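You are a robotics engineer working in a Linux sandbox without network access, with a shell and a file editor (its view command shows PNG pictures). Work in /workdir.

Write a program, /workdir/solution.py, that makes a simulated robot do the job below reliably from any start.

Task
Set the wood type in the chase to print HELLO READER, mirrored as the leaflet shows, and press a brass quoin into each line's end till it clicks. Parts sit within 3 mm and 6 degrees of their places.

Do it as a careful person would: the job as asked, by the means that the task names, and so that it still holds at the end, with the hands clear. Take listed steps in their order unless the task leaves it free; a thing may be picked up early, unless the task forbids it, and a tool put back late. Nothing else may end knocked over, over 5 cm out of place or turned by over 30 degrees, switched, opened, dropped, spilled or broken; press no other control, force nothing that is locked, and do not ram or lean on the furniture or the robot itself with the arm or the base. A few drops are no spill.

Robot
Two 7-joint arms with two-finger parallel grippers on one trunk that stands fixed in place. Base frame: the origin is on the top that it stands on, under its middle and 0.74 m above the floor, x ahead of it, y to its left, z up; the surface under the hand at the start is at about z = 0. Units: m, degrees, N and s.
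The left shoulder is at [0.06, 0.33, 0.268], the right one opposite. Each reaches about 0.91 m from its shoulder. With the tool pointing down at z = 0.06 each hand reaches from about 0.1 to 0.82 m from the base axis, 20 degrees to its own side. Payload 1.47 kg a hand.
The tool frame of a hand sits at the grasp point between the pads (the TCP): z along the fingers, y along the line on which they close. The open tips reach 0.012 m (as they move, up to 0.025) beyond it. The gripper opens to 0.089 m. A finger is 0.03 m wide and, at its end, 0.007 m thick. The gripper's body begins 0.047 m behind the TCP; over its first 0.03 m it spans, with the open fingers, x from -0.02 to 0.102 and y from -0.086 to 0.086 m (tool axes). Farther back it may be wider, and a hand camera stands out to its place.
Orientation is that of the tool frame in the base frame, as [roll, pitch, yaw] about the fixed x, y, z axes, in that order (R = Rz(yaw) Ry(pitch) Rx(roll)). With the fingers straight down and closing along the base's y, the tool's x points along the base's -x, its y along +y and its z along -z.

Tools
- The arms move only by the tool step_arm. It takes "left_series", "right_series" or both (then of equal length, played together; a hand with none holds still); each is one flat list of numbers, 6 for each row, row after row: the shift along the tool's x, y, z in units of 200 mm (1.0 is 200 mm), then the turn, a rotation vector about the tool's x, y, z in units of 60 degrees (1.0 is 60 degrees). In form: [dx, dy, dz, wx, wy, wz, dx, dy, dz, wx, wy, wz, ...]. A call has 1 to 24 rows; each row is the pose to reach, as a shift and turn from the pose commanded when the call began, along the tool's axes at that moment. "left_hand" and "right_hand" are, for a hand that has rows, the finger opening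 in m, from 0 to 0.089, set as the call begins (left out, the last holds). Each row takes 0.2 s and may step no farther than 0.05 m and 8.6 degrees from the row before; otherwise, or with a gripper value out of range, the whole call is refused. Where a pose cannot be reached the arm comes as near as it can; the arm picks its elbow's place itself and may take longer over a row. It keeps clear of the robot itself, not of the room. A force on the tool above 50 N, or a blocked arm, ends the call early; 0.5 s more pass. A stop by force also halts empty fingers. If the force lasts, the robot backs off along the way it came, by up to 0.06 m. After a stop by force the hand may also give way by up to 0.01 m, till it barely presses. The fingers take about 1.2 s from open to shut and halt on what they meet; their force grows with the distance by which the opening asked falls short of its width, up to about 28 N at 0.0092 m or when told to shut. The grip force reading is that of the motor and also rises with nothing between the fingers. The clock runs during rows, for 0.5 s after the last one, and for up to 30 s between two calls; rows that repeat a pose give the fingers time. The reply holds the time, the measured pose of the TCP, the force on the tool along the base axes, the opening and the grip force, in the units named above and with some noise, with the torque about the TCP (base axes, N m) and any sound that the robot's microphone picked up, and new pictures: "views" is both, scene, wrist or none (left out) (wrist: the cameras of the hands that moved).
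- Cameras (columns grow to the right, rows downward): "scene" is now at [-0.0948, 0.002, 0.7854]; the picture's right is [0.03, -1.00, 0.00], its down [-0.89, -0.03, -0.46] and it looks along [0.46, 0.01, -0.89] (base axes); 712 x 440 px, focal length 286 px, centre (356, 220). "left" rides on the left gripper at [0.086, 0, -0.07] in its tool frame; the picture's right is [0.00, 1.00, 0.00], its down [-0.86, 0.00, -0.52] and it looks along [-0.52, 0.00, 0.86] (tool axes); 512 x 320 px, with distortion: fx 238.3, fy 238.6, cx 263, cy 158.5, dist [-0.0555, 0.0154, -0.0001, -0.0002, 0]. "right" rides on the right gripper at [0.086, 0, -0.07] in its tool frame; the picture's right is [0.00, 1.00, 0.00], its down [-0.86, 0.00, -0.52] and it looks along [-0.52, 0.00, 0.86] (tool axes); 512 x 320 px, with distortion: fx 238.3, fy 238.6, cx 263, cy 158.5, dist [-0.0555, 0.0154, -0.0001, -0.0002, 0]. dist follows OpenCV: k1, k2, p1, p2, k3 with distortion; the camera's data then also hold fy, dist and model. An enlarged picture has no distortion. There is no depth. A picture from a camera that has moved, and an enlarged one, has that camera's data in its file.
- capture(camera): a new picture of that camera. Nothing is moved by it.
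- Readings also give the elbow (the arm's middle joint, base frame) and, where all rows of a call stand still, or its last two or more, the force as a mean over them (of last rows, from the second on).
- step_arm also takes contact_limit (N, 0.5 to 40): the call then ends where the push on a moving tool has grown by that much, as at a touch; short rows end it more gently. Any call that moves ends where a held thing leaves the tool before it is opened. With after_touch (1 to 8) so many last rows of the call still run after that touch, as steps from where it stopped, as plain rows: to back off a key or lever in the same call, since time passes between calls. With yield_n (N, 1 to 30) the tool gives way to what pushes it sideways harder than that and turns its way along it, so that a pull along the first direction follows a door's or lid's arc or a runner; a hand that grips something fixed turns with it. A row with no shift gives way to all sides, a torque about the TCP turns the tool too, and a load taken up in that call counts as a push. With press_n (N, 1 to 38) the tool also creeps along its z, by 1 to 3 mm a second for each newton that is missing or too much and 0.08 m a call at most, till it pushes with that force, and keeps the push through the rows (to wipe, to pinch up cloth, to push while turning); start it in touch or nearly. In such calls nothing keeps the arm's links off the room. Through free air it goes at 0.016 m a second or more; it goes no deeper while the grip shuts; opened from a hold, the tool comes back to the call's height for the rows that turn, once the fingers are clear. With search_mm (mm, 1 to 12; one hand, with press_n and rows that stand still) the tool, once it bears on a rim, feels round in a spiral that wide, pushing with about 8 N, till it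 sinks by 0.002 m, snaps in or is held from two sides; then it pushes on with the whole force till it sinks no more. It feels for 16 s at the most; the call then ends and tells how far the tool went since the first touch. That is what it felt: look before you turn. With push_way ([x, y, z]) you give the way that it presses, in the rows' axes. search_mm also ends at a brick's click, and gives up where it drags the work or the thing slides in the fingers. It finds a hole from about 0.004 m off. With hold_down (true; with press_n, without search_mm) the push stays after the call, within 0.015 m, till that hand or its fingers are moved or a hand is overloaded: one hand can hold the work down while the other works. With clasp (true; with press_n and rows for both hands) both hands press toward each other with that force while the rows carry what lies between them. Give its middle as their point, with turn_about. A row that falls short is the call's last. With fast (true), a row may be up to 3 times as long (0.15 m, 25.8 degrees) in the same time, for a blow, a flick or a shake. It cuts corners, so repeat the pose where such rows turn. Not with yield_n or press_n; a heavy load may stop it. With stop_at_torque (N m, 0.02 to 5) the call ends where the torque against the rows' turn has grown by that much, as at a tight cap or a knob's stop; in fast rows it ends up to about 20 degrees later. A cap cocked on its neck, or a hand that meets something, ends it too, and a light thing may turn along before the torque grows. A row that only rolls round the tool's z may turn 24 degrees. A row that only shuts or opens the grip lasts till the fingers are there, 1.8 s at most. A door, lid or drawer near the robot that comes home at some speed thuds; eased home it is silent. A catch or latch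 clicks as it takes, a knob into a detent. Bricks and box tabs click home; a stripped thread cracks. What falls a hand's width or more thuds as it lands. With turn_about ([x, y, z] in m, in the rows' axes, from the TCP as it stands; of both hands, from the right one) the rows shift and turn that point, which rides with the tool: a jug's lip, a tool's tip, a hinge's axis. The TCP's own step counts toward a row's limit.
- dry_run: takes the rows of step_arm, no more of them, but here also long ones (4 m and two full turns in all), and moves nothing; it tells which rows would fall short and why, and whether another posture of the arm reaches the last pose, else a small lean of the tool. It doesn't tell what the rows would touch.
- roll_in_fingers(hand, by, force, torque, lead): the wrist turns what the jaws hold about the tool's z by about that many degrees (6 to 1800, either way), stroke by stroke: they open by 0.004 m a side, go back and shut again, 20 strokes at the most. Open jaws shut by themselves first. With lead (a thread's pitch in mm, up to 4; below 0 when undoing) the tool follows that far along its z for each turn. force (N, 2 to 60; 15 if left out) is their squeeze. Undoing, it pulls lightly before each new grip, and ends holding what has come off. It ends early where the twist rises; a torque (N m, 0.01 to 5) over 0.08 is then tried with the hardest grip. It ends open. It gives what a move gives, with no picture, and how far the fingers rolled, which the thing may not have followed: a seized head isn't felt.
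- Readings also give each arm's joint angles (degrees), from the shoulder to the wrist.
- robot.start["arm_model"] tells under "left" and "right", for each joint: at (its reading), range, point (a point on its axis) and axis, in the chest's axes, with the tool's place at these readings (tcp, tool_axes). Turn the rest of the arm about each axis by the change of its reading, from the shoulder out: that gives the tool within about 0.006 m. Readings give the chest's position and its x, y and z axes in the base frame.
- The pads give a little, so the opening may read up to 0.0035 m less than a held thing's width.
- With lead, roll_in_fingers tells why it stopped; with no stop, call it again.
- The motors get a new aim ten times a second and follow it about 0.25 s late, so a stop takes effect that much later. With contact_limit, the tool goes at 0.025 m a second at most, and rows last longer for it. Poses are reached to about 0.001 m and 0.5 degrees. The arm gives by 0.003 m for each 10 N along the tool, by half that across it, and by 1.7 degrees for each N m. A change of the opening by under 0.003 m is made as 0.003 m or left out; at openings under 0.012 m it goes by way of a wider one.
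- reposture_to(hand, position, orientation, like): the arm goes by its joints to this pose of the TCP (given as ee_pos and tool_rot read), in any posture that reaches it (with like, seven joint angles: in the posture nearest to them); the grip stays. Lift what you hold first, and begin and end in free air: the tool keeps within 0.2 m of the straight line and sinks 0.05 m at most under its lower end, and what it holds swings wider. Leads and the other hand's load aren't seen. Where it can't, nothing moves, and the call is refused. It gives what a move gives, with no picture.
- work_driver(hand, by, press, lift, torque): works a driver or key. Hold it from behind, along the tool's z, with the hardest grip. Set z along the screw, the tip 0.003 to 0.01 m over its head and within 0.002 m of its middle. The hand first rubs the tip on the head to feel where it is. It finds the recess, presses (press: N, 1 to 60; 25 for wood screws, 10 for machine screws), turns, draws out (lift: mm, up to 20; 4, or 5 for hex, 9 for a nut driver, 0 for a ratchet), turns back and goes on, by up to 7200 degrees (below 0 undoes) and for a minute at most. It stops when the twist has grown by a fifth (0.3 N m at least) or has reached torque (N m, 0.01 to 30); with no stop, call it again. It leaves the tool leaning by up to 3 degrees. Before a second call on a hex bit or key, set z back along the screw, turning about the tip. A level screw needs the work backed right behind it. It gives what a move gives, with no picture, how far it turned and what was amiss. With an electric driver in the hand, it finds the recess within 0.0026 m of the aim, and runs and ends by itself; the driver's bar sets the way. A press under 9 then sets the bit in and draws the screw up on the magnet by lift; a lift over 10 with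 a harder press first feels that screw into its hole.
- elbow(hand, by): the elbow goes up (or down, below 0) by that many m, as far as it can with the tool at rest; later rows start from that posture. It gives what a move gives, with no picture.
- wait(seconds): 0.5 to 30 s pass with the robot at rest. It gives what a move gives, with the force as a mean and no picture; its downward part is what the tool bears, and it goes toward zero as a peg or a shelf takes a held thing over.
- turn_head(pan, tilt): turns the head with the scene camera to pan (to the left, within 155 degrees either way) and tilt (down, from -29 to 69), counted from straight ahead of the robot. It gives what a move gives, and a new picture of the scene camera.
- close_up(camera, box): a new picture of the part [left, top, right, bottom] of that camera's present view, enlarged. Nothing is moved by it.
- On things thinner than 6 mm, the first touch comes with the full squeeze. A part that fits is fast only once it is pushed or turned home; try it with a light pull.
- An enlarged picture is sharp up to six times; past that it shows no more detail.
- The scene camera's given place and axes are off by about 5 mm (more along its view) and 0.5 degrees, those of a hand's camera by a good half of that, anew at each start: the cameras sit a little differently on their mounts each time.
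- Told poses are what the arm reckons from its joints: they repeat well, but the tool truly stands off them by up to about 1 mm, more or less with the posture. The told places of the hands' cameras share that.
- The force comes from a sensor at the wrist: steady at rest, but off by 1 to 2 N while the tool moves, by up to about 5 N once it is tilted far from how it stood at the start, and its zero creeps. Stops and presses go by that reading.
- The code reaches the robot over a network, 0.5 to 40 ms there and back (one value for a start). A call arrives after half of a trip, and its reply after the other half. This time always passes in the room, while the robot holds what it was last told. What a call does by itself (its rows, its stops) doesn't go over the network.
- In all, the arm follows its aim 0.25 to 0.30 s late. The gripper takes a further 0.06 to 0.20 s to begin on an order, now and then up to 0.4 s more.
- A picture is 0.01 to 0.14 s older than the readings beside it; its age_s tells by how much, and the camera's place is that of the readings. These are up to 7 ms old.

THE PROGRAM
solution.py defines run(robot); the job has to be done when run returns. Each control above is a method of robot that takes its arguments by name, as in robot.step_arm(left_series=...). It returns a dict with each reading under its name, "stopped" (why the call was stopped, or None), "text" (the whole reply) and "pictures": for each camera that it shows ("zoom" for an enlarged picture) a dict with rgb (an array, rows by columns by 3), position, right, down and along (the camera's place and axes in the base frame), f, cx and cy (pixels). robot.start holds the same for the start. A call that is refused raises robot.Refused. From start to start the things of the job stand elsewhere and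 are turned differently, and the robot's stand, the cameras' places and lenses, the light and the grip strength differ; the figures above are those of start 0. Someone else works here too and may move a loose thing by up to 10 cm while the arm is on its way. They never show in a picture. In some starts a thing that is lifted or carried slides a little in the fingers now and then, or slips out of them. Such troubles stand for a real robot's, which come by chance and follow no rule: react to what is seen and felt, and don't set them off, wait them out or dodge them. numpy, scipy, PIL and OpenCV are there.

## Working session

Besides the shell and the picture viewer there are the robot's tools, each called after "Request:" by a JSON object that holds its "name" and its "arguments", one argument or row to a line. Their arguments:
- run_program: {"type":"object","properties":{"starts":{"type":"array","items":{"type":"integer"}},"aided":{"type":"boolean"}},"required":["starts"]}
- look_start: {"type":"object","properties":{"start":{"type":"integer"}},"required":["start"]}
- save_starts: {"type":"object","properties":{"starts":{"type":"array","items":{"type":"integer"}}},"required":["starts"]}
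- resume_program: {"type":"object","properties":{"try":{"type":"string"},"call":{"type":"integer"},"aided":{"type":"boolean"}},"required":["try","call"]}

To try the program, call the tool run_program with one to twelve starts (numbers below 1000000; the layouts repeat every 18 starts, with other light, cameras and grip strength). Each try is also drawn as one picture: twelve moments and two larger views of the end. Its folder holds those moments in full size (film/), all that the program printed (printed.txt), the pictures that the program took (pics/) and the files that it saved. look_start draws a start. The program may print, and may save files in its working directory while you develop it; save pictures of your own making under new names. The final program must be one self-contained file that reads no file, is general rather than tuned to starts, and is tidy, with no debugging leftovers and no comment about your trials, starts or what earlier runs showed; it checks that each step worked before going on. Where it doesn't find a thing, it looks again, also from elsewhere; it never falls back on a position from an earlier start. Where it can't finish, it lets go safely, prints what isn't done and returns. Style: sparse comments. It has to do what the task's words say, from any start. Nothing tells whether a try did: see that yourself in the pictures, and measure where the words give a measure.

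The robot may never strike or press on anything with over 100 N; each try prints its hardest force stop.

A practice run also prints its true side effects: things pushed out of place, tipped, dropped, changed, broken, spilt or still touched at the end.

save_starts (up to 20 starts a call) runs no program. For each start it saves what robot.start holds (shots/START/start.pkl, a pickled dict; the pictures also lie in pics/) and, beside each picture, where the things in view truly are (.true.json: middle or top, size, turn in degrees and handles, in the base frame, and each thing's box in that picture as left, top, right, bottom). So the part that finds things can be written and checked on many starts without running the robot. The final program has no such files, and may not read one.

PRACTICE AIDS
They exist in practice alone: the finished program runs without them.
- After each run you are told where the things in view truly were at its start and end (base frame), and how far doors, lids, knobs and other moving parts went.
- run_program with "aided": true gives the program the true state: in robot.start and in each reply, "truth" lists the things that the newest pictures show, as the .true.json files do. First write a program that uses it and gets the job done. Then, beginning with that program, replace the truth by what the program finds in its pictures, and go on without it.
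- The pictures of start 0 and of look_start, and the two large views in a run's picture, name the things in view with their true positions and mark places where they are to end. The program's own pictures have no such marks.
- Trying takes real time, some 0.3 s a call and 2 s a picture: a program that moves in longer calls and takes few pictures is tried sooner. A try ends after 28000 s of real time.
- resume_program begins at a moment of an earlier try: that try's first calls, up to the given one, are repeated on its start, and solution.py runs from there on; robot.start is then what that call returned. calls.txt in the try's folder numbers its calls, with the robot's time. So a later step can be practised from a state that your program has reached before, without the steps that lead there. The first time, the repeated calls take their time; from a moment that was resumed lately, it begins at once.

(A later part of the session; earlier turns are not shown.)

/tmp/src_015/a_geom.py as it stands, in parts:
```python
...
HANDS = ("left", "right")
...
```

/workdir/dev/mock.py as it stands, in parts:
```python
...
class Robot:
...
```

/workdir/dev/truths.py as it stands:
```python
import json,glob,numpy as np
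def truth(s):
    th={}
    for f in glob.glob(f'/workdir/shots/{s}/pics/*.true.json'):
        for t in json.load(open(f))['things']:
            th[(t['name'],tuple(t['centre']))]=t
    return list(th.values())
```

```bash
cd /workdir; sed -n 380,720p src/e_task.py
```

```text
            for _, hold, opening, rolled in staging_holds(part, boxes)[:30]:
                for hand in self.hands_for(part.at):
                    move = Move(hand, part, hold, opening, rolled=rolled)
                    start = self.reach(move)
                    if start and next(self.puts(move, start), None) is not None:
                        return move
        return None

    def puts(self, move, start=None):
        """Tool poses that set the part down on an open spot, the handiest first."""
        hand, part = move.hand, move.part
        boxes = self.obstacles(hand, part)
        here = (start[1] if start else self.body.tool(hand)) @ inv(move.hold)
        reach = apart(self.spots, self.body.arms[hand].shoulder)
        spots = self.spots[(reach > 0.3) & (reach < 0.62)]
        if not len(spots):
            return
        spots = spots[room_for(boxes, [pose(at=[*at, 0]) for at in spots], HAND_ROOM) > 0]
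        options = [(apart(at, here[:3, 3]) + 2 * apart(at, self.chase[:3, 3]) + abs(spin) / 900, spin, *at)
                   for at in spots for spin in range(-180, 180, 30)]
        after = Part(part.kind, part.shape.resting(levelled(move.rolled), (0, 0)))
        onward = next(setting_holds(after))[1] if after.upright else staging_holds(after, [TABLE])[0][1]
        tried = [(0, part.at)] * np.allclose(move.rolled, part.T[:3, :3])
        for _, spin, *at in sorted(options):
            if len(tried) == 14:
                return
            put = part.shape.resting(about("z", spin) @ move.rolled, at) @ move.hold
            again = pose(about("z", spin), [*at, 0]) @ after.T @ onward
            if any(spin == angle and apart(at, spot) < 0.15 for angle, spot in tried) \
                    or room_for(boxes, [put, backed_off(put), again, again @ HOVER], hand_balls(move.opening)).min() < 0:
                continue
            tried.append((spin, at))
            if next(self.routes(hand, shifted(put, UP * 0.035), move.load, [put, backed_off(put)], part, start), None):
                yield put

    def plan(self, place):
        """The next move for this place; what has come down on the chase is dealt with first."""
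        parts = ([part for part in self.parts if self.on_chase(part.at)]
                 or sorted((part for part in self.parts if part.kind == place.kind), key=lambda part: (not part.upright, -part.score)))
        move = (self.plan_setting(place, [part for part in parts if part.upright and part.kind == place.kind])
                or self.plan_staging(parts))
        if move is None:
            self.failures.clear()
            raise Hindered("none can be reached" if parts else "none is in sight")
        return move

    # ---- handling

    def recognise(self, hand, view, part):
        """The part as the view from over it shows it, or None; its neighbours are taken note of."""
        found = self.read(hand, view, part.at, 0.07)
        log("hover", " ".join("%s%.3f(%.1f,%.1f,%.1f)" % (p.kind[0], p.score, *p.at * 1000) for p in found))  #D
        on_table = part.flat and part.corners[:, 2].min() < 3 * MM and not self.on_chase(part.at)
        if on_table and (part.upright or part.kind == QUOIN):
            self.notice(found)
            return min((new for new in found if new.kind == part.kind and apart(new.at, part.at) < 0.025),
                       key=lambda new: apart(new.at, part.at), default=None)
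        self.notice([new for new in found if apart(new.at, part.at) > 0.02])
        spread = flat_freedom(part.T) if part.flat else freedom((0.5, 0.5, 0.5), (1, 1, 1))
        T, share = fit_outline(view, part.shape.outline, part.T, spread, (4, 2.5, 1.5, 1), self.hidden(hand, view, self.parts))
        log("tracked", (inv(part.T) @ T)[:3, 3] * 1000, gap(part.T, T)[1], share)  #D
        if share < 0.3:
            return None
        self.parts.append(Part(part.kind, T, share, view.grain(part.at)))
        return self.parts[-1]

    def approach(self, move):
        """Goes over the part and looks at it; gives whether the move still suits what is seen."""
        hand, part, planned = move.hand, move.part, move.pick
        self.use(hand)
        self.last_seen = part.at
        if not self.travel(hand, planned @ HOVER, hand_balls(move.opening), [planned], part, move.opening):
            self.failures += [(hand, planned)] * 2
            return False
        self.parts.remove(part)
        seen = self.recognise(hand, self.eyes.look(hand, part.at + corners((-0.045, -0.045, 0), (0.045, 0.045, 0))), part)
        if seen is None or seen not in self.parts:
            return False
        if (part.symmetric or part.kind == "H" and part.grain < 0.6 * MM) and gap(seen.T @ HALF_TURN, part.T)[1] < 30:
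            seen.T = seen.T @ HALF_TURN
        distance, angle = gap(seen.T, part.T)
        move.part = seen
        boxes = self.obstacles(hand, seen)
        log("  off", distance * 1000, angle, room_for(boxes, [move.pick], hand_balls(move.opening))[0] * 1000)  #D
        return distance < 0.012 and angle < 8 and room_for(boxes, [move.pick], hand_balls(move.opening))[0] > -0.5 * MM

    def pick(self, move):
        body, hand = self.body, move.hand
        self.parts.remove(move.part)
        body.go(hand, move.pick @ HOVER, move.pick, step=0.012, contact_limit=5)
        arrived = gap(body.tool(hand), move.pick)[0] < 2.5 * MM
        if arrived:
            body.grip(hand, max(move.width - 10 * MM, 0))
        log("grip", body.opening(hand) * 1000, body.state[hand + "_gripper_force"], body.force(hand), gap(body.tool(hand), move.pick)[0] * 1000)  #D
        if not (arrived and body.holds(hand, move.width)):
            self.failures.append((hand, move.pick))
            body.grip(hand, move.opening)
            body.go(hand, move.pick @ HOVER, step=0.012)
            self.examine(move.part.at)
            raise Trouble("the grip missed" if arrived else "the fingers met something")
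        self.held = move
        stopped = body.go(hand, move.lifted(self.obstacles(hand)), step=0.012)
        self.check_grip(move, stopped)

    def check_grip(self, move, stopped=None):
        if not self.body.holds(move.hand, move.width):
            raise Trouble("it slipped out")
        if stopped:
            raise Trouble(stopped)

    def release(self, move, opening):
        self.body.grip(move.hand, opening)
        self.held = None
        tool = self.body.tool(move.hand)
        self.body.go(move.hand, tool @ pose(at=UP * -0.02), backed_off(tool), step=0.012)

    def set_down(self, move):
        """Stands the held part on an open spot."""
        body, hand = self.body, move.hand
        for put in itertools.islice(self.puts(move), 4):
            if self.travel(hand, shifted(put, UP * 0.035), move.load, [put]):
                self.check_grip(move)
                body.go(hand, shifted(put, UP * -6 * MM), step=0.006, contact_limit=3)
                self.check_grip(move)
                if body.tool(hand)[2, 3] - put[2, 3] > 11 * MM:
                    self.spots = self.spots[apart(self.spots, put[:3, 3]) > 0.07]
                    body.go(hand, shifted(put, UP * 0.035))
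                    log("set down blocked")  #D
                    return self.set_down(move)
                T = body.tool(hand) @ inv(move.hold)
                log("set down", T, (body.tool(hand)[2, 3] - put[2, 3]) * 1000, body.force(hand))  #D
                self.parts.append(Part(move.part.kind, move.part.shape.resting(levelled(T[:3, :3]), T[:3, 3])))
                return self.release(move, move.opening)
        raise Trouble("no room to set it down")

    def sight(self, move, place):
        """The chase's pose as the hand's camera shows it beside the held part."""
        hand, shape = move.hand, move.part.shape
        held = self.body.tool(hand) @ inv(move.hold)
        slot = apply(self.chase @ place.T, corners((-0.035, -0.04, 0), (0.035, 0.04, 0)))
        view = self.eyes.look(hand, np.vstack([apply(held, shape.corners * 1.3), slot]))
        seen, share = fit_outline(view, shape.outline, held, freedom((3, 1.5, 0), (0, 0, 0)), (4, 2.5, 1.5, 1))
        slid = (inv(held) @ seen)[:3, 3]
        log("held", slid * 1000, gap(held, seen)[1], share)  #D
        if share < 0.25 or abs(slid[0]) > 6 * MM:
            raise Trouble("it slid in the fingers")
        solids = [apply(seen, shape.corners), *self.body.fingers(hand), *(part.corners for part in self.parts + self.set_parts())]
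        chase, share = fit_outline(view, CHASE_OUTLINE, self.chase, freedom((1, 3, 0.5), (0.1, 0.1, 0.5)), (3, 2, 1.2, 0.8),
                                   view.cover(solids, 1.5 * MM))
        across = (inv(self.chase @ place.entry) @ chase @ place.entry)[1, 3] - slid[1] * move.facing[0, 0]
        log("slot", (inv(self.chase @ place.entry) @ chase @ place.entry)[:3, 3] * 1000, share, across * 1000)  #D
        return self.chase @ pose(at=[0, across if share > 0.3 else 0, 0])

    def insert(self, move, place):
        """Lowers the part into its slot, feeling for the way where it lands on an edge."""
        body, hand = self.body, move.hand
        put = move.over(self.chase @ place.entry)
        if not self.travel(hand, shifted(put, UP * 0.03), move.load, [put]):
            raise Trouble("no way to the chase")
        self.check_grip(move)
        chase = self.sight(move, place)
        across, offset, height = iter((0.7, -0.7, 1.4, -1.4, 2.1, -2.1, 2.8, -2.8)), np.zeros(3), 0.03
        while np.abs(offset).max() < 7:
            put = move.over(chase @ shifted(place.entry, offset * MM))
            if height < 0.03:
                body.go(hand, shifted(body.tool(hand), UP * 3 * MM))
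            body.go(hand, shifted(put, UP * height), shifted(put, UP * -3 * MM), step=0.005, contact_limit=4)
            self.check_grip(move)
            height = body.tool(hand)[2, 3] - put[2, 3] + 3 * MM
            log("insert", offset, height * 1000 - 3, body.force(hand), bool(body.state["stopped"]))  #D
            if height < 10 * MM:
                return chase @ pose(at=offset * [0, MM, 0])
            if height < 18.5 * MM:
                offset[:2] = offset[0] + (0.4 if place.kind == QUOIN else -0.4), next(across, np.inf)
            else:
                offset[0] -= 1.5
        raise Trouble("it does not go in")

    def close_up(self, move, place, chase):
        """Slides the letter along the slot till it meets its neighbour."""
        body, hand = self.body, move.hand
        tool = body.tool(hand)
        goal = move.over(chase @ shifted(place.T, [3 * MM, 0, 0]))
        goal[2, 3] = tool[2, 3] + 0.8 * MM
        body.go(hand, shifted(tool, UP * 0.8 * MM), goal, step=0.001, contact_limit=5)
        log("slide", (inv(chase @ place.T) @ body.tool(hand) @ inv(move.hold))[:3, 3] * 1000, body.force(hand), bool(body.state["stopped"]))  #D
        self.check_grip(move)

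    def press_home(self, move, place, chase):
        """Lets go of the quoin and presses on its top with shut fingers till it clicks."""
        body, hand = self.body, move.hand
        body.grip(hand, LENGTH + 8 * MM)
        self.held = None
        touch = pose(body.tool(hand)[:3, :3], apply(chase @ place.T, [-10 * MM, 0, 10 * MM + TIP]))
        body.go(hand, shifted(body.tool(hand), UP * 16 * MM), step=0.008)
        body.grip(hand, 0)
        body.go(hand, shifted(touch, UP * 7 * MM), shifted(touch, UP * -3 * MM), step=0.005, contact_limit=3)
        log("touch", (body.tool(hand)[2, 3] - touch[2, 3]) * 1000, body.force(hand), body.clicked)  #D
        for force in (12, 20, 28, 38, 38):
            body.step(hand, [[0.0] * 6] * 6, press_n=force)
            log("press", force, (body.tool(hand)[2, 3] - touch[2, 3]) * 1000, body.force(hand), body.clicked)  #D
            if body.clicked:
                break
        body.go(hand, shifted(touch, UP * 0.035), step=0.012, opening=0.06)

    def shows(self, view, place):
        """Whether the view shows the right letter at this place, the right way round."""
        T, spread = self.chase @ place.T, freedom((5, 2, 0), (0, 0, 5))
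        seen = fit_face(view, place.kind, fit_face(view, place.kind, T, spread, 1.0).T, spread, 0.45)
        log("placed", str(place), inv(T) @ seen.T, seen.score)  #D
        return seen.score > 0.85 and gap(seen.T, T)[0] < 5 * MM

    def check_place(self, hand, place):
        T = self.chase @ place.T
        self.last_seen = T[:3, 3]
        if place.kind == QUOIN and not self.body.clicked:
            raise Trouble("it has not clicked")
        around = apply(T, corners((-0.04, -0.03, 0.01), (0.04, 0.03, 0.01)))
        if place.kind != QUOIN and not self.shows(self.eyes.look(hand, around), place):
            raise Trouble("it does not sit right")
        place.part = Part(place.kind, T)

    def proofread(self, row):
        """The places of a line that, seen from two sides, do not show their letters."""
        doubtful = [place for place in self.places if place.row == row and place.kind != QUOIN]
        line = apply(self.chase, rectangle(SLOTS[row] + [[-0.01], [0.01]], 0.03))
        hand, views = self.hands_for(line.mean(0))[0], 0
        for yaw in yaw_of(self.body.tool(hand)) + np.array([0, 90, 180, 270]):
            if doubtful and views < 2 and self.aim(hand, line.mean(0), [yaw], (15, 0), 0.26):
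                view, views = self.eyes.look(hand, line), views + 1
                doubtful = [place for place in doubtful if not self.shows(view, place)]
        return doubtful if views else []

    def check_line(self, row):
        """Before a line is locked: from its first wrong place on, its letters count as loose again."""
        wrong = self.proofread(row)
        if wrong:
            for place in self.places[self.places.index(wrong[0]):]:
                if place.part and place not in wrong:
                    self.parts.append(place.part)
                place.part = None
            self.last_seen = apply(self.chase, wrong[0].T[:3, 3])
            raise Trouble(f"{wrong[0]} is out of place")

    def advance(self, place):
        """One move toward filling the place."""
        move = self.plan(place)
        log("MOVE", str(place), move.hand, "staging" if move.rolled is not None else "direct", move.pick, "lean %.0f" % np.degrees(np.arcsin(move.pick[2, 0])), move.opening, (inv(move.part.T) @ move.pick)[:3, 3] * 1000)  #D
        if not self.approach(move):
            return
        self.pick(move)
        if move.rolled is not None:
            return self.set_down(move)
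        self.body.clicked = False
        chase = self.insert(move, place)
        if place.kind == QUOIN:
            self.press_home(move, place, chase)
        else:
            self.close_up(move, place, chase)
            self.release(move, LENGTH + 8 * MM)
        self.check_place(move.hand, place)

    def let_go(self):
        """Leaves the hand at work empty and off the table."""
        hand, move = self.active, self.held
        if hand is None:
            return
        tool = self.body.tool(hand)
        if move:
            self.last_seen = tool[:3, 3]
        if move and self.body.holds(hand, move.width):
            self.body.go(hand, raised(tool, move.load, 0.035), step=0.012)
            move.rolled = move.part.T[:3, :3] if move.rolled is None else move.rolled
            return self.set_down(move)
        self.held = None
        self.body.grip(hand, max(self.body.opening(hand), 0.038))
        if tool[2, 3] < 0.07:
            self.body.go(hand, backed_off(tool), step=0.012)

    def do(self):
        self.settle_in()
        patience, proofread, upset = Counter(), set(), False
        while place := next((place for place in self.places if not place.part), None):
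            patience[place] += 1
            if patience[place] > 20:
                raise Trouble(f"{place} could not be set")
            try:
                if upset:
                    self.let_go()
                    upset = False
                self.search(self.last_seen)
                if place.kind == QUOIN and place not in proofread:
                    self.check_line(place.row)
                    proofread.add(place)
                self.advance(place)
            except Trouble as trouble:
                print(f"{place}: {trouble}")
                log("TROUBLE", str(trouble))  #D
                patience[place] += 6 if isinstance(trouble, Hindered) else 0
                self.given_up.clear()
                upset = True
        for row in range(len(LINES)):
            for place in self.proofread(row):
                place.part = None

    def finish(self):
        """Puts down whatever is still held, if need be where the hand is, and takes the hands away."""
        with contextlib.suppress(Trouble):
            if self.held or not all(place.part for place in self.places):
                self.let_go()
        with contextlib.suppress(Trouble):
            if self.held:
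                tool = self.body.tool(self.active)
                self.body.go(self.active, shifted(tool, -UP * tool[2, 3]), step=0.006, contact_limit=3)
                self.release(self.held, self.held.opening)
            self.use(None)


def run(robot):
    job = Job(robot)
    try:
        job.do()
    except Trouble as trouble:
        print("Stopped:", trouble)
        log("STOPPED", str(trouble))  #D
    finally:
        pickle.dump(LOG, open("log.pkl", "wb"))  #D
        job.finish()
    left = [str(place) for place in job.places if not place.part]
    print("Not done: " + ", ".join(left) if left else "Both lines are set and locked.")
    log("END")  #D
```

```bash
cd /workdir; cat runs/017_start11/printed.txt | cut -c1-400 | head -60; tail -70 solution.py
```

```text
(132, -20) 0.12 [-136.   41.  149.] [0.012]
refused [121.  11.  -1. 115.  -4.  74. -10.] it found no way there; nothing moved
(132, -20) 0.21 [-136.   41.  239.] [0.012]
leap [121.   6.  -0. 106.  -4.  87. -11.] [118.   6.   3. 106.  -4.  87. -11.] 3.0 s [0.001 0.141] None time_s: 21.8 | left_ee_pos: [0.2698, 0.2401, 0.6002] | left_tool_rot: [179.8, -11.8, -0.1] | left_contact_force: [0.5, -0.5, -0.4] | left_ft_torque: [0.07, 0.
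  dry True
leap [ 21. -31.   4.  80.  -4. 119.  23.] [ 20. -31.   4.  80.  -3. 119.  22.] 2.8 s [0.001 0.224] None time_s: 24.6 | left_ee_pos: [0.2698, 0.24, 0.6003] | left_tool_rot: [179.8, -11.8, -0.1] | left_contact_force: [0.5, -0.4, -0.4] | left_ft_torque: [0.06, 0.04
(-48, 28) 0.12 [-142.   48.  149.] [0.012]
refused [122.  19.  -1. 104.  -5.  84. 171.] it found no way there; nothing moved
(-48, 28) 0.21 [-142.   48.  239.] [0.012]
refused [122.  15.  -1.  95.  -5.  97. 170.] it found no way there; nothing moved
(42, 45) 0.12 [-155.  -16.  148.] [0.012]
leap [152.  -1.  -5. 139. -48.  66. 135.] [141.  -1.   6. 139. -48.  67. 135.] 3.8 s [0.001 0.361] None time_s: 28.4 | left_ee_pos: [0.2698, 0.2401, 0.6003] | left_tool_rot: [179.8, -11.8, -0.1] | left_contact_force: [0.4, -0.4, -0.4] | left_ft_torque: [0.05, 0.
  dry True
leap [ 24. -28.   0. 148.   0.  60.  24.] [ 23. -28.   1. 148.   0.  60.  24.] 4.4 s [0.    0.224] None time_s: 32.8 | left_ee_pos: [0.2698, 0.2401, 0.6003] | left_tool_rot: [179.8, -11.8, -0.1] | left_contact_force: [0.3, -0.3, -0.3] | left_ft_torque: [0.05, 0.
(42, 45) 0.21 [-155.  -16.  238.] [0.012]
leap [151. -10.  -2. 133. -44.  78. 125.] [150. -10.  -1. 133. -44.  78. 125.] 3.7 s [0.001 0.141] None time_s: 36.5 | left_ee_pos: [0.2698, 0.2401, 0.6002] | left_tool_rot: [179.8, -11.8, -0.1] | left_contact_force: [0.4, -0.4, -0.2] | left_ft_torque: [0.05, 0.
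  dry True
leap [ 21. -31.   4.  80.  -4. 119.  23.] [ 20. -31.   4.  80.  -3. 119.  22.] 5.3 s [0.001 0.185] None time_s: 41.8 | left_ee_pos: [0.2698, 0.2401, 0.6002] | left_tool_rot: [179.8, -11.8, -0.1] | left_contact_force: [0.5, -0.4, -0.4] | left_ft_torque: [0.05, 0.
(42, 36) 0.12 [-157.  -18.  149.] [0.012]
leap [147.  -5.  -4. 140. -42.  60. 127.] [140.  -5.   3. 140. -42.  60. 127.] 5.6 s [0.    0.191] None time_s: 47.4 | left_ee_pos: [0.2698, 0.2401, 0.6003] | left_tool_rot: [179.8, -11.8, -0.1] | left_contact_force: [0.3, -0.3, -0.4] | left_ft_torque: [0.04, 0.
  dry True
leap [ 24. -28.   0. 148.   0.  60.  24.] [ 23. -28.   1. 148.   1.  60.  23.] 5.6 s [0.001 0.374] None time_s: 53.0 | left_ee_pos: [0.2698, 0.2401, 0.6003] | left_tool_rot: [179.8, -11.8, -0.1] | left_contact_force: [0.3, -0.2, -0.6] | left_ft_torque: [0.03, 0.
(42, 36) 0.21 [-157.  -18.  239.] [0.012]
leap [146. -13.  -2. 134. -37.  73. 118.] [141. -14.   4. 134. -36.  72. 117.] 4.4 s [0.    0.224] None time_s: 57.4 | left_ee_pos: [0.2698, 0.2401, 0.6003] | left_tool_rot: [179.8, -11.9, -0.1] | left_contact_force: [0.4, -0.6, -0.4] | left_ft_torque: [0.09, 0.
  dry True
refused [ 21. -31.   4.  80.  -4. 119.  23.] it found no way there; nothing moved
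                self.advance(place)
            except Trouble as trouble:
                print(f"{place}: {trouble}")
                log("TROUBLE", str(trouble))  #D
                patience[place] += 6 if isinstance(trouble, Hindered) else 0
                self.given_up.clear()
                upset = True
        for row in range(len(LINES)):
            for place in self.proofread(row):
                place.part = None

    def finish(self):
        """Puts down whatever is still held, if need be where the hand is, and takes the hands away."""
        with contextlib.suppress(Trouble):
            if self.held or not all(place.part for place in self.places):
                self.let_go()
        with contextlib.suppress(Trouble):
            if self.held:
                tool = self.body.tool(self.active)
                self.body.go(self.active, shifted(tool, -UP * tool[2, 3]), step=0.006, contact_limit=3)
                self.release(self.held, self.held.opening)
            self.use(None)


def run(robot):
    job = Job(robot)
    try:
        job.do()
    except Trouble as trouble:
        print("Stopped:", trouble)
        log("STOPPED", str(trouble))  #D
    finally:
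        pickle.dump(LOG, open("log.pkl", "wb"))  #D
        job.finish()
    left = [str(place) for place in job.places if not place.part]
    print("Not done: " + ", ".join(left) if left else "Both lines are set and locked.")
    log("END")  #D

def run(robot):
    job = Job(robot); body = job.body
    job.clear_view()
    hand = "right"; arm = body.arms[hand]
    O = Part("O", SHAPES["O"].resting(about("z", 42), (-0.116, 0.019)))
    job.parts = [O]
    def leap(T, q):
        t = body.state["time_s"]
        try:
            body.state = robot.reposture_to(hand=hand, position=T[:3, 3].tolist(), orientation=Rotation.from_matrix(T[:3, :3]).as_euler("xyz", degrees=True).tolist(), like=np.degrees(q).tolist())
            print("leap", np.degrees(q).round(), np.degrees(body.joints(hand)).round(), "%.1f s" % (body.state["time_s"] - t), np.round(gap(T, body.tool(hand)), 3), body.state["stopped"], body.state["text"][:150].replace("\n", " | "))
            return True
        except robot.Refused as e:
            print("refused", np.degrees(q).round(), str(e)[:250])
    def posture(T):
        az = heading(apply(T, UP * -0.25) - arm.shoulder)
        q = np.radians([az, 10, 0, 130, 0, 50, wrap(az - yaw_of(T))])
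        f = arm.follow(q, glide(arm.forward(q)[0], T))
        return f and f[0]
    home = body.joints(hand)
    front = pose(pointing_down(0), [0.35, -0.2, 0.2])
    n = 0
    for c, hold, op, rolled in staging_holds(O, job.obstacles(hand, O)):
        pick = O.T @ hold; key = (round(yaw_of(pick)), round(np.degrees(np.arcsin(pick[2, 0]))))
        if key not in ((42, 45), (132, -20), (42, 36), (-48, 28)): continue
        for height in (0.12, 0.21):
            top = raised(pick @ HOVER, hand_balls(op), height); q = posture(top)
            print(key, height, (top[:3, 3] * 1000).round(), room_for(job.obstacles(hand), [top], hand_balls(op)))
            if q is not None and leap(top, q):
                print("  dry", body.reaches(hand, glide(top, pick @ HOVER) + [pick]))
                n += 1
                leap(PARKED[hand], home) if n % 2 else leap(front, posture(front))
```

```bash
cd /workdir; cat dev/mock.py; cat dev/plan_test.py; cat dev/lib.py
```

```text
from lib import *
import os
os.makedirs('/tmp/mock',exist_ok=True); os.chdir('/tmp/mock')
class Refused(Exception): pass
class Robot:
    Refused=Refused
    def __init__(s,start):
        s.start=pickle.load(open(f'/workdir/shots/{start}/start.pkl','rb')); s.st=dict(s.start)
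        s.K={h:Kinematics(s.start,h) for h in HANDS}; s.q={h:np.radians(s.start[h+'_joint angles']) for h in HANDS}
        s.T={h:s.K[h].forward(s.q[h])[0] for h in HANDS}; s.calls=0; s.width=None
    def state(s,stopped=None):
        for h in HANDS:
            s.st[h+'_ee_pos']=s.T[h][:3,3].tolist(); s.st[h+'_tool_rot']=Rotation.from_matrix(s.T[h][:3,:3]).as_euler('xyz',degrees=True).tolist(); s.st[h+'_joint angles']=np.degrees(s.q[h]).tolist()
        s.st.update(stopped=stopped,text='click',heard='snap'); s.calls+=1
        return dict(s.st)
    def step_arm(s,**o):
        for h in HANDS:
            if h+'_series' in o:
                rows=np.array(o[h+'_series']).reshape(-1,6); assert len(rows)<=24
                path=[s.T[h]@pose(turn(np.radians(r[3:]*60)),r[:3]*0.2) for r in rows]
                for A,B in zip([s.T[h]]+path,path):
                    d,a=gap(A,B); assert d<=0.05 and a<=8.6,(d,a)
                f=s.K[h].follow(s.q[h],path)
                if f is None:
                    import traceback; n=max(k for k in range(len(path)) if k==0 or s.K[h].follow(s.q[h],path[:k])); print('   mock: unreachable',[x.name for x in traceback.extract_stack()][-6:-1],n,len(path),np.degrees(s.K[h].follow(s.q[h],path[:n])[0]).round(),path[n][:3,3]); return s.state('blocked')
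                s.q[h]=f[0]; s.T[h]=path[-1]; s.st['time_s']+=0.5+0.2*len(rows)
                if h+'_hand' in o:
                    want=o[h+'_hand']; shut=s.width is not None and want<s.width-0.005
                    s.st[h+'_opening']=s.width if shut else want; s.st[h+'_gripper_force']=25 if shut else 0
        return s.state()
    def dry_run(s,**o): return dict(text='ok')
    def elbow(s,hand,by):
        K=s.K[hand]; q=s.q[hand]
        for _ in range(200):
            T,p,a=K.forward(q); J=np.vstack([np.cross(a,T[:3,3]-p).T,a.T]); n=np.linalg.svd(J)[2][-1]
            z=[K.forward(q+n*d)[1][3,2] for d in (-0.02,0,0.02)]
            if np.argmax(z)==1: break
            f=K.follow(q+n*0.02*(np.argmax(z)-1),[s.T[hand]])
            if f is None: break
            q=f[0]
        s.q[hand]=q; return s.state()
from mock import *
import sys
OYAW=float(os.environ.get('OYAW',0))
def true_parts(s):
    out=[]
    for t in truth(s):
        n=t['name'].split()
        if 'block' in n: out.append(Part(n[1].upper(),SHAPES[n[1].upper()].resting(about('z',t['yaw']),t['centre']),1,0.0003))
        if 'quoin' in n:
            foot=about('z',t['yaw'])[:,0]; out.append(Part(QUOIN,SHAPES[QUOIN].resting(np.array([UP,np.cross(-foot,UP),-foot]).T,t['centre']),1,0.0003))
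    if s==11 and not any(p.kind=='O' for p in out): out.append(Part('O',SHAPES['O'].resting(about('z',OYAW),(float(os.environ.get('OX',-0.116)),float(os.environ.get('OY',0.019)))),1,0.0003))
    return out
class Mock(Job):
    def find_chase(s):
        views={'scene':View(s.body.robot.start['pictures']['scene'],I4)}; v=views['scene']
        s.chase,q=max([fit_outline(v,CHASE_OUTLINE,T,ON_TABLE,(8,5,3)) for T in chase_guesses(v)],key=lambda f:f[1]); return views
    def calibrate(s,hand):
        s.use(hand); middle=apply(s.chase,UP*RIM); n=[]
        for goal in s.calibration_poses(hand):
            if len(n)<3 and s.travel(hand,goal,hand_balls(OPEN),opening=OPEN): n.append(round(yaw_of(goal)))
        s.note.append('%s%s'%(hand[0],n))
    def settle_in(s):
        s.eyes.look=lambda *a: View(s.body.robot.start['pictures']['scene'],I4); Job.settle_in(s)
    def search(s,point=None):
        if s.truth: s.parts,s.truth=s.truth,None
    def approach(s,move):
        s.use(move.hand); s.body.robot.width=move.width
        if not s.travel(move.hand,move.pick@HOVER,hand_balls(move.opening),[move.pick],move.part,move.opening): s.failures+=[(move.hand,move.pick)]*2; s.note.append('NOWAY'); return False
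        s.note.append('%s%s%s'%(move.part.kind[0],move.hand[0],'' if move.rolled is None else '*%.0f'%np.degrees(np.arcsin(move.pick[2,0])))+('' if move.opening-move.width>0.01 else 'n'))
        return True
    def sight(s,move,place): return s.chase
    def check_place(s,hand,place): place.part=Part(place.kind,s.chase@place.T)
    def proofread(s,row):
        line=apply(s.chase,rectangle(SLOTS[row],0.03)); hand=s.hands_for(line.mean(0))[0]
        if not any(s.aim(hand,line.mean(0),[y],(15,0),0.26) for y in yaw_of(s.body.tool(hand))+np.array([0,90,180,270])): s.note.append('NOPROOF')
        return []
    def advance(s,place):
        if not any(p.kind==place.kind for p in s.parts): place.part=Part(place.kind,s.chase@place.T); s.note.append('-'); return
        t=time.time(); Job.advance(s,place)
        if time.time()-t>5: s.note.append('(%.0fs)'%(time.time()-t))
if __name__=='__main__':
  for s in map(int,sys.argv[1:]) if len(sys.argv)>1 else range(18):
    r=Robot(s); j=Mock(r); j.truth=true_parts(s); j.note=[]; t=time.time()
    try: j.do(); j.use(None)
    except Trouble as e: j.note.append('TROUBLE %s'%e)
    print(s,' '.join(j.note),'| %.0fs calls %d sim %.0f'%(time.time()-t,r.calls,r.st['time_s']),flush=True)
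import glob,pickle,time,sys,json
for f in sorted(glob.glob('/workdir/src/[a-y]_*.py')): exec(compile(open(f).read(),f,'exec'))
sys.path.insert(0,'/workdir/dev')
from truths import truth
np.set_printoptions(precision=2,suppress=True,linewidth=200)
I4=np.eye(4)
def mount_of(d): return pose(turn(np.array(d[3:])/1000),np.array(d[:3])/1000)
M0=dict(left=mount_of([1.36,1.57,0.22,-5.47,-3.41,2.01]),right=mount_of([1.03,-1.31,-2.41,-2.67,-2.26,-6.46]))
def draw(im,view,outline,T,col=(255,0,0)):
    k=outline.facing(apply(inv(T),view.eye))
    for p in view.project(apply(T,outline.points[k])):
        if view.inside(p): im[int(round(p[1])),int(round(p[0]))]=col
def label(im,view,P,txt,col=(0,255,0)):
    p=view.project(P); cv2.putText(im,txt,(int(p[0])+8,int(p[1])-8),0,0.4,col,1,cv2.LINE_AA)
def tile(ims,cols,out='/tmp/m.png',scale=1):
    h=max(i.shape[0] for i in ims); w=max(i.shape[1] for i in ims)
    M=np.zeros((h*((len(ims)+cols-1)//cols),w*cols,3),np.uint8)
    for k,i in enumerate(ims): M[k//cols*h:k//cols*h+i.shape[0],k%cols*w:k%cols*w+i.shape[1]]=i
    if scale!=1: M=cv2.resize(M,None,fx=scale,fy=scale,interpolation=cv2.INTER_AREA)
    cv2.imwrite(out,M[...,::-1])
def load_pic(path):
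    j=json.load(open(path.replace('.png','.json'))); j['rgb']=cv2.imread(path)[...,::-1].copy(); return j
def load_log(run):
    L=pickle.load(open(glob.glob(f'/workdir/runs/{run}*/log.pkl')[0],'rb'))
    return L
def view_of(l,mount=None):
    pic=dict(l['view'],rgb=cv2.imdecode(l['view']['rgb'],1)); return View(pic,l['mount'] if mount is None else mount,l['tint'])
def fingers_of(l,o):
    y=o/2/MM; pieces=(((-15,y,-14),(15,y+7,24.5)),((-8,y,-25),(8,y+14,17)),((-9,y,-60),(9,y+30,-20)))
    return [apply(l['tool'],corners(*p)*[1,s,1]*MM) for p in pieces for s in (-1,1)]
```

```bash
cd /workdir; for d in runs/014_* runs/015* runs/016*; do echo "== $d: $(tail -n 6 $d/printed.txt | cut -c1-150 | tr '\n' '|')"; done; cd dev; python - <<'E'
from mock import *
r=Robot(11)
for h in HANDS: print(h, r.K[h].axes[0], r.K[h].axes[6], np.degrees(r.K[h].zero), r.start['arm_model'][h]['range'])
E
```

```text
== runs/014_start109: the H of HELLO: it slid in the fingers|the A of READER: it slid in the fingers|the quoin of READER: stopped on the way: stopped in row 20 (right hand): the held thing left the tool; the commanded pose is now the measured one|Both lines are set and locked.|
== runs/014_start110: the L of HELLO: it does not go in|the L of HELLO: it slid in the fingers|the L of HELLO: it slid in the fingers|the L of HELLO: it slid in the fingers|Stopped: the L of HELLO could not be set|Not done: the L of HELLO, the L of HELLO, the O of HELLO, the quoin of HELLO, the R of READER, the E of READER, the A of READER, the D of READER, the |
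== runs/014_start111: the E of HELLO: it slid in the fingers|the E of HELLO: it slid in the fingers|the E of HELLO: it slid in the fingers|the E of HELLO: it slid in the fingers|Stopped: the E of HELLO could not be set|Not done: the E of HELLO, the L of HELLO, the L of HELLO, the O of HELLO, the quoin of HELLO, the R of READER, the E of READER, the A of READER, the D|
== runs/014_start112: the R of READER: it slid in the fingers|the R of READER: it slid in the fingers|the quoin of READER: stopped on the way: stopped in row 8 (left hand): the held thing left the tool; the commanded pose is now the measured one|Both lines are set and locked.|
== runs/014_start113: the H of HELLO: it slid in the fingers|the H of HELLO: it slid in the fingers|the H of HELLO: it slid in the fingers|the H of HELLO: it slid in the fingers|Stopped: the H of HELLO could not be set|Not done: the H of HELLO, the E of HELLO, the L of HELLO, the L of HELLO, the O of HELLO, the quoin of HELLO, the R of READER, the E of READER, the A |
== runs/014_start114: the D of READER: none is in sight|the D of READER: none is in sight|the D of READER: none is in sight|the D of READER: none is in sight|Stopped: the D of READER could not be set|Not done: the D of READER, the E of READER, the R of READER, the quoin of READER|
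== runs/014_start115: the H of HELLO: it slid in the fingers|the E of HELLO: it slid in the fingers|the E of HELLO: it slipped out|the L of HELLO: it slid in the fingers|Stopped: stopped on the way: stopped in row 14 (right hand): the held thing left the tool; the commanded pose is now the measured one|Not done: the L of HELLO, the O of HELLO, the quoin of HELLO, the R of READER, the E of READER, the A of READER, the D of READER, the E of READER, the|
== runs/014_start116: the R of READER: it slid in the fingers|the R of READER: it slid in the fingers|the R of READER: it slid in the fingers|the R of READER: it slid in the fingers|Stopped: the R of READER could not be set|Not done: the R of READER, the quoin of READER|
== runs/014_start117: the R of READER: no way to the chase|the quoin of READER: stopped on the way: stopped in row 4 (right hand): the held thing left the tool; the commanded pose is now the measured one|Both lines are set and locked.|
== runs/014_start118: the E of READER: it slid in the fingers|the E of READER: it slid in the fingers|the D of READER: it slid in the fingers|the R of READER: it slid in the fingers|the quoin of READER: no way to the chase|Both lines are set and locked.|
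== runs/014_start119: the H of HELLO: it slid in the fingers|Stopped: stopped on the way: stopped in row 13 (left hand): the arm was blocked (forearm on something outside); the commanded pose is now the measured|Not done: the H of HELLO, the E of HELLO, the L of HELLO, the L of HELLO, the O of HELLO, the quoin of HELLO, the R of READER, the E of READER, the A |
== runs/014_start120: the H of HELLO: it slid in the fingers|the H of HELLO: it slid in the fingers|the quoin of HELLO: it slipped out|Both lines are set and locked.|
== runs/015_start112: the E of READER: none is in sight|the R of READER: let fall|the R of READER: stopped on the way: stopped in row 17 (right hand): the held thing left the tool; the commanded pose is now the measured one|the quoin of READER: it slipped out|the quoin of READER: let fall|Both lines are set and locked.|
== runs/016_start114: the A of READER: let fall|the A of READER: none can be reached|the A of READER: none can be reached|the A of READER: none can be reached|Stopped: the A of READER could not be set|Not done: the A of READER, the D of READER, the E of READER, the R of READER, the quoin of READER|
== runs/016_start29: the L of HELLO: let fall|the O of HELLO: none can be reached|the O of HELLO: none can be reached|the O of HELLO: none can be reached|Stopped: the O of HELLO could not be set|Not done: the O of HELLO, the quoin of HELLO, the R of READER, the E of READER, the A of READER, the D of READER, the E of READER, the R of READER, th|
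left [ 0.  0. -1.] [ 0. -0.  1.] [  24.67    8.96   15.33  103.91   -2.55   67.49 -139.21] [[-175.0, 175.0], [-116.0, 118.0], [-175.0, 175.0], [-3.0, 181.0], [-175.0, 175.0], [-95.0, 178.0], [-175.0, 175.0]]
right [0. 0. 1.] [ 0. -0. -1.] [-61.41 -28.99  40.88 130.42  19.24  73.16 149.99] [[-175.0, 175.0], [-116.0, 118.0], [-175.0, 175.0], [-3.0, 181.0], [-175.0, 175.0], [-95.0, 178.0], [-175.0, 175.0]]
```

```bash
cd /workdir; sed -n 1,330p src/b_vision.py
```

```text
# ---------------------------------------------------------------- the things

LINES = ("HELLO", "READER")
QUOIN = "quoin"
LENGTH = 30 * MM
RELIEF = 1.5 * MM
WIDTH = {kind: width * MM for kind, width in dict(
    H=26.1, E=21.1, L=19.5, O=24.45, R=23.6, A=27.2, D=25.3, F=20.3, B=22.8, P=22.2, quoin=16).items()}

# The mirrored letters as seen from above, in 0.1 mm; "|" begins a counter.
GLYPHS = {
    "H": """-110 119 -5 119 -5 70 -19 68 -19 27 19 27 19 68 5 70 5 119 110 119 110 70 97 68 97 -68 110 -70
            110 -119 5 -119 5 -70 19 -68 19 -19 -19 -19 -19 -68 -5 -70 -5 -119 -110 -119 -110 -70 -97 -68
            -97 68 -110 70""",
    "E": """-85 119 85 119 85 70 73 68 73 -68 85 -70 85 -119 -85 -119 -85 -19 -28 -19 -28 -68 3 -68 3 -15
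            -19 -15 -19 21 3 21 3 68 -28 68 -28 27 -85 27""",
    "L": """-28 119 77 119 77 70 65 68 65 -68 77 -70 77 -119 -77 -119 -77 -42 -28 -42 -28 -68 -6 -68 -6 68
            -28 70""",
    "O": """0 119 58 104 90 68 102 12 102 -12 90 -68 58 -104 0 -119 -58 -104 -90 -68 -102 -12 -102 12 -90 68
            -58 104 | 0 68 13 63 20 45 20 -45 13 -63 0 -68 -13 -63 -20 -45 -20 45 -13 63""",
    "R": """97 119 97 70 84 68 84 -68 97 -70 97 -119 -3 -119 -3 -70 13 -68 13 -20 -8 -21 -16 -34 -16 -119
            -97 -119 -97 -70 -86 -68 -83 -30 -75 -18 -62 -7 -75 7 -84 26 -86 64 -78 91 -62 108 -30 119
            | 13 69 13 20 -8 20 -15 29 -15 58 -7 68""",
    "A": """-54 119 54 119 103 -69 116 -70 116 -119 15 -119 15 -70 30 -68 26 -45 -9 -45 -15 -68 0 -70 0 -119
            -116 -119 -116 -70 -103 -69 | 7 49 19 -11 -5 -11""",
    "D": """106 119 106 70 93 68 93 -68 106 -70 106 -119 -20 -119 -62 -104 -79 -88 -95 -60 -104 -20 -104 20
            -95 62 -80 88 -62 104 -20 119 | 16 68 16 -68 -4 -68 -15 -62 -20 -48 -20 48 -15 62 -4 68""",
    "F": """-81 119 81 119 81 70 68 68 68 -68 81 -70 81 -119 -44 -119 -44 -70 -8 -68 -8 -17 -48 -17 -48 18
            -8 18 -8 68 -33 68 -33 40 -81 40""",
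    "B": """93 119 93 70 80 68 80 -68 93 -70 93 -119 -30 -119 -62 -108 -83 -91 -92 -68 -92 -40 -85 -21 -72 -9
            -48 1 -67 13 -83 33 -88 55 -84 86 -65 109 -35 119 | 10 68 10 20 -8 21 -17 35 -17 53 -8 67
            | 10 -17 10 -68 -8 -67 -20 -50 -20 -32 -7 -17""",
    "P": """90 119 90 70 77 68 77 -68 90 -70 90 -119 -19 -119 -19 -70 5 -68 5 -22 -38 -21 -72 -6 -82 6 -89 27
            -89 66 -81 91 -65 109 -30 119 | 5 68 5 18 -7 21 -15 36 -14 56 -6 67""",
}

# The chase's frame lies on the table: x to the right along the lines, y away from its label.
RIM, BED = 18 * MM, 8 * MM
CHASE = np.array([[-94.3, -66], [94.5, 62]]) * MM
SLOTS = np.array([[[-64.2, 10.5], [64.2, 41.5]], [[-79.85, -41.5], [79.85, -10.5]]]) * MM
PLATES = np.array([[[-61.7, 13], [-49.7, 39]], [[-77.35, -39], [-65.35, -13]]]) * MM
LABEL = np.array([[-52, -59], [52, -48]]) * MM

# The leaflet's frame lies at the middle of its foot. Its page leans back and bears three dark drawings.
PAGE = pose(about("x", 58.5), [0, 0, 2 * MM])
SHEET = np.array([[-213, 0], [213, 0], [213, 303], [-213, 303]]) * MM
DRAWINGS = np.array([[[-189, 231], [-113, 221], [-120, 175], [-195, 186]],
                     [[-78, 113], [34, 100], [23, 29], [-89, 43]],
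                     [[71, 102], [183, 102], [183, 28], [71, 28]]]) * MM
LEAFLET_DEPTH = 193 * MM


def rectangle(span, z):
    (x0, y0), (x1, y1) = span
    return np.array([[x0, y0, z], [x1, y0, z], [x1, y1, z], [x0, y1, z]])


def sides(ring):
    return list(zip(ring, np.roll(ring, -1, 0)))


class Outline:
    """Points along a thing's edges, each with its edge's direction and the normals of its two faces."""

    def __init__(self, edges, spacing):
        rows = []
        for a, b, *normals in edges:
            count = max(1, round(np.linalg.norm(b - a) / spacing))
            rows += [[a + (b - a) * (i + 0.5) / count, unit(b - a), *(normals or (UP, UP))] for i in range(count)]
        rows = np.array(rows)
        self.points, self.tangents, self.normals = rows[:, 0], rows[:, 1], rows[:, 2:]

    def facing(self, eye):
        return (np.einsum("nki,ni->nk", self.normals, unit(eye - self.points)) > 0.08).any(1)


class Shape:
    """A letter block or a quoin: a prism along y, with its origin in the middle and z toward its face."""

    def __init__(self, kind):
        x = WIDTH[kind] / 2 / MM
        right = [(6, -10), (x, -4), (x, 9.7)] if kind == QUOIN else [(x, -11.5), (x, 10)]
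        profile = np.array(right + [(-x, z) for x, z in right[::-1]]) * MM
        near, far = (np.insert(profile, 1, y, axis=1) for y in (-LENGTH / 2, LENGTH / 2))
        along = np.array([0.0, 1.0, 0.0])
        faces = [unit(np.cross(b - a, along)) * -1 for a, b in sides(near)]
        edges = [(near[i], far[i], faces[i - 1], faces[i]) for i in range(len(near))]
        for ring, normal in ((near, -along), (far, along)):
            edges += [(a, b, face, normal) for (a, b), face in zip(sides(ring), faces)]
        self.corners = np.vstack([near, far])
        self.outline = Outline(edges, 1.5 * MM)
        self.half = np.array([x * MM, LENGTH / 2, -profile[0, 1]])
        self.bulk = np.vstack([self.corners, UP * self.half])

    def resting(self, rot, xy, level=0.0):
        return pose(rot, [*xy[:2], level - (self.bulk @ rot[2]).min()])


SHAPES = {kind: Shape(kind) for kind in WIDTH}
HALF_TURN = pose(about("z", 180))
FACE = pose(at=[0, 0, 11.5 * MM - RELIEF / 2])
CHASE_OUTLINE = Outline(sum((sides(rectangle(span, RIM)) for span in (CHASE, *SLOTS)), [])
                        + sum((sides(rectangle(span, BED + 0.5 * MM)) for span in PLATES), []), 4 * MM)
LEAFLET_OUTLINE = Outline(sum((sides(apply(PAGE, np.insert(ring, 2, 0, axis=1))) for ring in (SHEET, *DRAWINGS)), []),
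                          20 * MM)
LEAFLET = np.vstack([apply(PAGE, np.insert(SHEET, 2, 0, axis=1)), rectangle([SHEET[0], [SHEET[1, 0], LEAFLET_DEPTH]], 0)])


class Part:
    """A letter block or a quoin; grain is that of the picture in which it was seen."""

    def __init__(self, kind, T, score=0.0, grain=np.inf):
        self.kind, self.T, self.score, self.grain = kind, T, score, grain
        self.shape = SHAPES[kind]

    @property
    def at(self):
        return self.T[:3, 3]

    @property
    def upright(self):
        return self.T[2, 2] > 0.995

    @property
    def flat(self):
        return np.abs(self.T[2, :3]).max() > 0.995

    @property
    def corners(self):
        return apply(self.T, self.shape.corners)

    @property
    def face(self):
        return apply(self.T, self.shape.corners[self.shape.corners[:, 2] > 0])

    @property
    def symmetric(self):
        return self.kind in ("O", QUOIN)


# ---------------------------------------------------------------- pictures

COMPASS = np.array([about("z", angle)[:2, 0] for angle in range(0, 360, 15)])


def blurred(image, sigma):
    return cv2.GaussianBlur(image, (0, 0), sigma) if sigma > 0.3 else image


def disc(radius):
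    return cv2.getStructuringElement(cv2.MORPH_ELLIPSE, (2 * max(1, round(radius)) + 1,) * 2)


def sample(image, pixels):
    return map_coordinates(image, pixels.T[::-1], output=float, order=1, mode="nearest")


def camera_pose(picture):
    axes = np.array([picture[name] for name in ("right", "down", "along")]).T
    return pose(Rotation.from_matrix(axes).as_matrix(), picture["position"])


class View:
    """A picture; mount is how the camera truly sits against its told place, tint its colour cast."""

    def __init__(self, picture, mount, tint=None):
        self.told = camera_pose(picture)
        self.camera = self.told @ mount
        self.f, self.centre = picture["f"], np.array([picture["cx"], picture["cy"]]) - 0.5
        self.rgb = picture["rgb"].astype(np.float32)
        self.size = np.array(self.rgb.shape[1::-1])
        red, _, blue = cv2.split(blurred(self.rgb, 0.8))
        warmth = (red - blue) / (red + blue + 24)
        self.tint = float(np.median(warmth)) if tint is None else tint
        self.warmth = warmth - self.tint
        self.wood = self.rgb @ np.float32([1 - self.tint, 1, -0.6 * (1 + self.tint)])

    @property
    def eye(self):
        return self.camera[:3, 3]

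    def glow(self):
        """Warmth over that of the surroundings, by which wood and brass stand out in any light."""
        scale = self.grain(self.cast(self.size / 2, 0.01)) / (4 * MM)
        small = cv2.resize(self.warmth, None, fx=scale, fy=scale, interpolation=cv2.INTER_AREA)
        return self.warmth - cv2.resize(percentile_filter(small, 25, size=21), tuple(self.size))

    def project(self, points, camera=None):
        local = apply(inv(self.camera if camera is None else camera), points)
        return local[..., :2] / np.maximum(local[..., 2:], 0.01) * self.f + self.centre

    def cast(self, pixels, z):
        """Where the pixels' rays meet the height z."""
        flat = (np.asarray(pixels, float) - self.centre) / self.f
        rays = np.insert(flat, 2, 1, axis=-1) @ self.camera[:3, :3].T
        return self.eye + rays * (z - self.eye[2]) / np.minimum(rays[..., 2:], -0.2)

    def inside(self, pixels, border=0):
        return ((pixels >= border) & (pixels <= self.size - 1 - border)).all(-1)

    def grain(self, point):
        """Metres to a pixel at that point."""
        return max(apply(inv(self.camera), point)[2], 0.05) / self.f

    def plan(self, image, frame, half, pitch):
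        """The image seen square to the frame's xy plane; pixel (0, 0) lies at -half."""
        lens = np.array([[self.f, 0, self.centre[0]], [0, self.f, self.centre[1]], [0, 0, 1]])
        plane = (inv(self.camera) @ frame)[:3, [0, 1, 3]] @ [[pitch, 0, -half], [0, pitch, -half], [0, 0, 1]]
        return cv2.warpPerspective(blurred(image, 0.5 * pitch / self.grain(frame[:3, 3])), lens @ plane,
                                   (round(2 * half / pitch) + 1,) * 2, flags=cv2.WARP_INVERSE_MAP | cv2.INTER_LINEAR)

    def cover(self, solids, grow=0.0):
        """A mask of the pixels on any of these convex point sets."""
        mask = np.zeros(self.rgb.shape[:2], np.uint8)
        for points in solids:
            if (apply(inv(self.camera), points)[:, 2] > 0.02).any():
                hull = cv2.convexHull(np.clip(self.project(points), -9999, 9999).round().astype(np.int32))
                cv2.fillConvexPoly(mask, hull, 1)
                cv2.polylines(mask, [hull], True, 1, 1 + min(round(2 * grow / self.grain(points.mean(0))), 80))
        return mask > 0


def moved(T, spread, x):
    """T moved in its own axes; x counts in units of spread, whose zeros stay fixed."""
    twist = np.array(spread, float)
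    twist[twist > 0] *= x
    return T @ pose(turn(twist[3:]), twist[:3])


def newton_step(misses, x, weight=1.0):
    """A least-squares step that also holds x near zero."""
    miss = misses(x)
    J = np.array([(misses(x + d) - miss) / 0.005 for d in np.eye(len(x)) * 0.005])
    return np.linalg.solve(J * weight @ J.T + np.eye(len(x)), J * weight @ miss + x)


def freedom(shift, degrees):
    return np.r_[np.multiply(shift, MM), np.radians(degrees)]


ON_TABLE = freedom((10, 10, 0), (0, 0, 5))
MOUNT = freedom((3, 3, 4), (0.4, 0.4, 0.4))


def flat_freedom(T, lift=0):
    """Lets a thing slide and turn on its support, whichever of its faces is down."""
    vertical = np.abs(T[2, :3]) > 0.7
    return freedom(np.where(vertical, lift, 10), vertical * 20)


# ---------------------------------------------------------------- finding edges

def edge_steps(view, outline, T, reach, hidden):
    """The strongest colour step within reach (m) of each visible point of the outline."""
    points = apply(T, outline.points)
    pixels = view.project(points)
    reach = max(reach / view.grain(T[:3, 3]), 2.0)
    seen = outline.facing(apply(inv(T), view.eye)) & view.inside(pixels, 3)
    if hidden is not None:
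        seen &= sample(hidden.view(np.uint8), pixels) == 0
    index = np.flatnonzero(seen)
    if len(index) < 6:
        return index[:0], np.zeros((0, 2)), np.zeros((0, 2)), np.zeros(0)
    pixels = pixels[index]
    tangents = unit(view.project(points[index] + outline.tangents[index] @ T[:3, :3].T * MM) - pixels)
    normals = tangents[:, ::-1] * [-1, 1]
    offsets = np.linspace(-reach - 1, reach + 1, int(4 * reach) + 5)
    image = blurred(np.sqrt(view.rgb + 8), max(0.7, reach / 12))
    profile = 0
    for aside in (-2, -1, 0, 1, 2):
        grid = (pixels + aside * tangents)[:, None] + offsets[:, None] * normals[:, None]
        profile = profile + cv2.remap(image, grid.astype(np.float32), None, cv2.INTER_LINEAR,
                                      borderMode=cv2.BORDER_REPLICATE) / 5
    slope = np.linalg.norm(np.gradient(profile, offsets, axis=1), axis=2)
    peaks = (slope[:, 1:-1] >= slope[:, :-2]) & (slope[:, 1:-1] > slope[:, 2:])
    best = 1 + (slope[:, 1:-1] * peaks * np.exp(-(offsets[1:-1] / reach) ** 2)).argmax(1)
    before, top, after = (slope[np.arange(len(best)), best + k] for k in (-1, 0, 1))
    shift = np.clip(0.5 * (before - after) / np.minimum(before - 2 * top + after, -1e-6), -1, 1)
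    found = pixels + (offsets[best] + shift * (offsets[1] - offsets[0]))[:, None] * normals
    return index, found, normals, np.clip((top * peaks.any(1) - 0.05) / 0.1, 0, 1)


def fit_edges(shots, outline, T, spread, reaches):
    """Fits a pose to the edges in these views, searching so many mm round them; also gives the share found."""
    x = np.zeros(np.count_nonzero(spread))

    def misses(x):
        points = apply(moved(T, spread, x), outline.points)
        return np.concatenate([((view.project(points[index]) - found) * normals).sum(1) / slack
                               for view, slack, index, found, normals, _ in steps])

    for reach in np.multiply(reaches, MM):
        steps = [(view, max(0.3 * reach / view.grain(T[:3, 3]), 0.6),
                  *edge_steps(view, outline, moved(T, spread, x), reach, hidden)) for view, hidden in shots]
        trust = np.concatenate([step[-1] for step in steps])
        if trust.sum() < 6:
            return T, 0.0
        for _ in range(5):
            x = x - newton_step(misses, x, trust / (1 + misses(x) ** 2))
    return moved(T, spread, x), float(np.mean(trust * np.exp(-(misses(x) / 1.5) ** 2)))


def fit_outline(view, outline, T, spread, reaches, hidden=None):
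    return fit_edges([(view, hidden)], outline, T, spread, reaches)


def fit_chase(view, guess, hidden):
    """The chase's pose in a close view, searched for up to some 15 mm round the guess."""
    fits = []
    for x, y in itertools.product((0, -9, 9), repeat=2):
        T, _ = fit_outline(view, CHASE_OUTLINE, shifted(guess, [x * MM, y * MM, 0]), freedom((10, 10, 10), (0, 0, 3)),
                           (8, 6, 4, 2.5), hidden)
        fits.append(fit_outline(view, CHASE_OUTLINE, T, freedom((10, 10, 10), (2, 2, 3)), (2.5, 1.5, 1, 0.7), hidden))
    return max(fits, key=lambda fit: fit[1])


def solve_mount(sightings, chase, mount_spread, chase_spread):
    """The camera's mount and the chase's pose that best agree with where the views show the chase."""
    marks = CHASE_OUTLINE.points[::8]

    def misses(x):
        mount, T = moved(np.eye(4), mount_spread, x[:6]), moved(chase, chase_spread, x[6:])
        rows = []
        for view, seen in sightings:
            pixels = view.project(apply(seen, marks))
            miss = (view.project(apply(T, marks), view.told @ mount) - pixels)[view.inside(pixels)]
            rows.append(miss.ravel() * view.grain(seen[:3, 3]) / MM)
        return np.concatenate(rows)
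```

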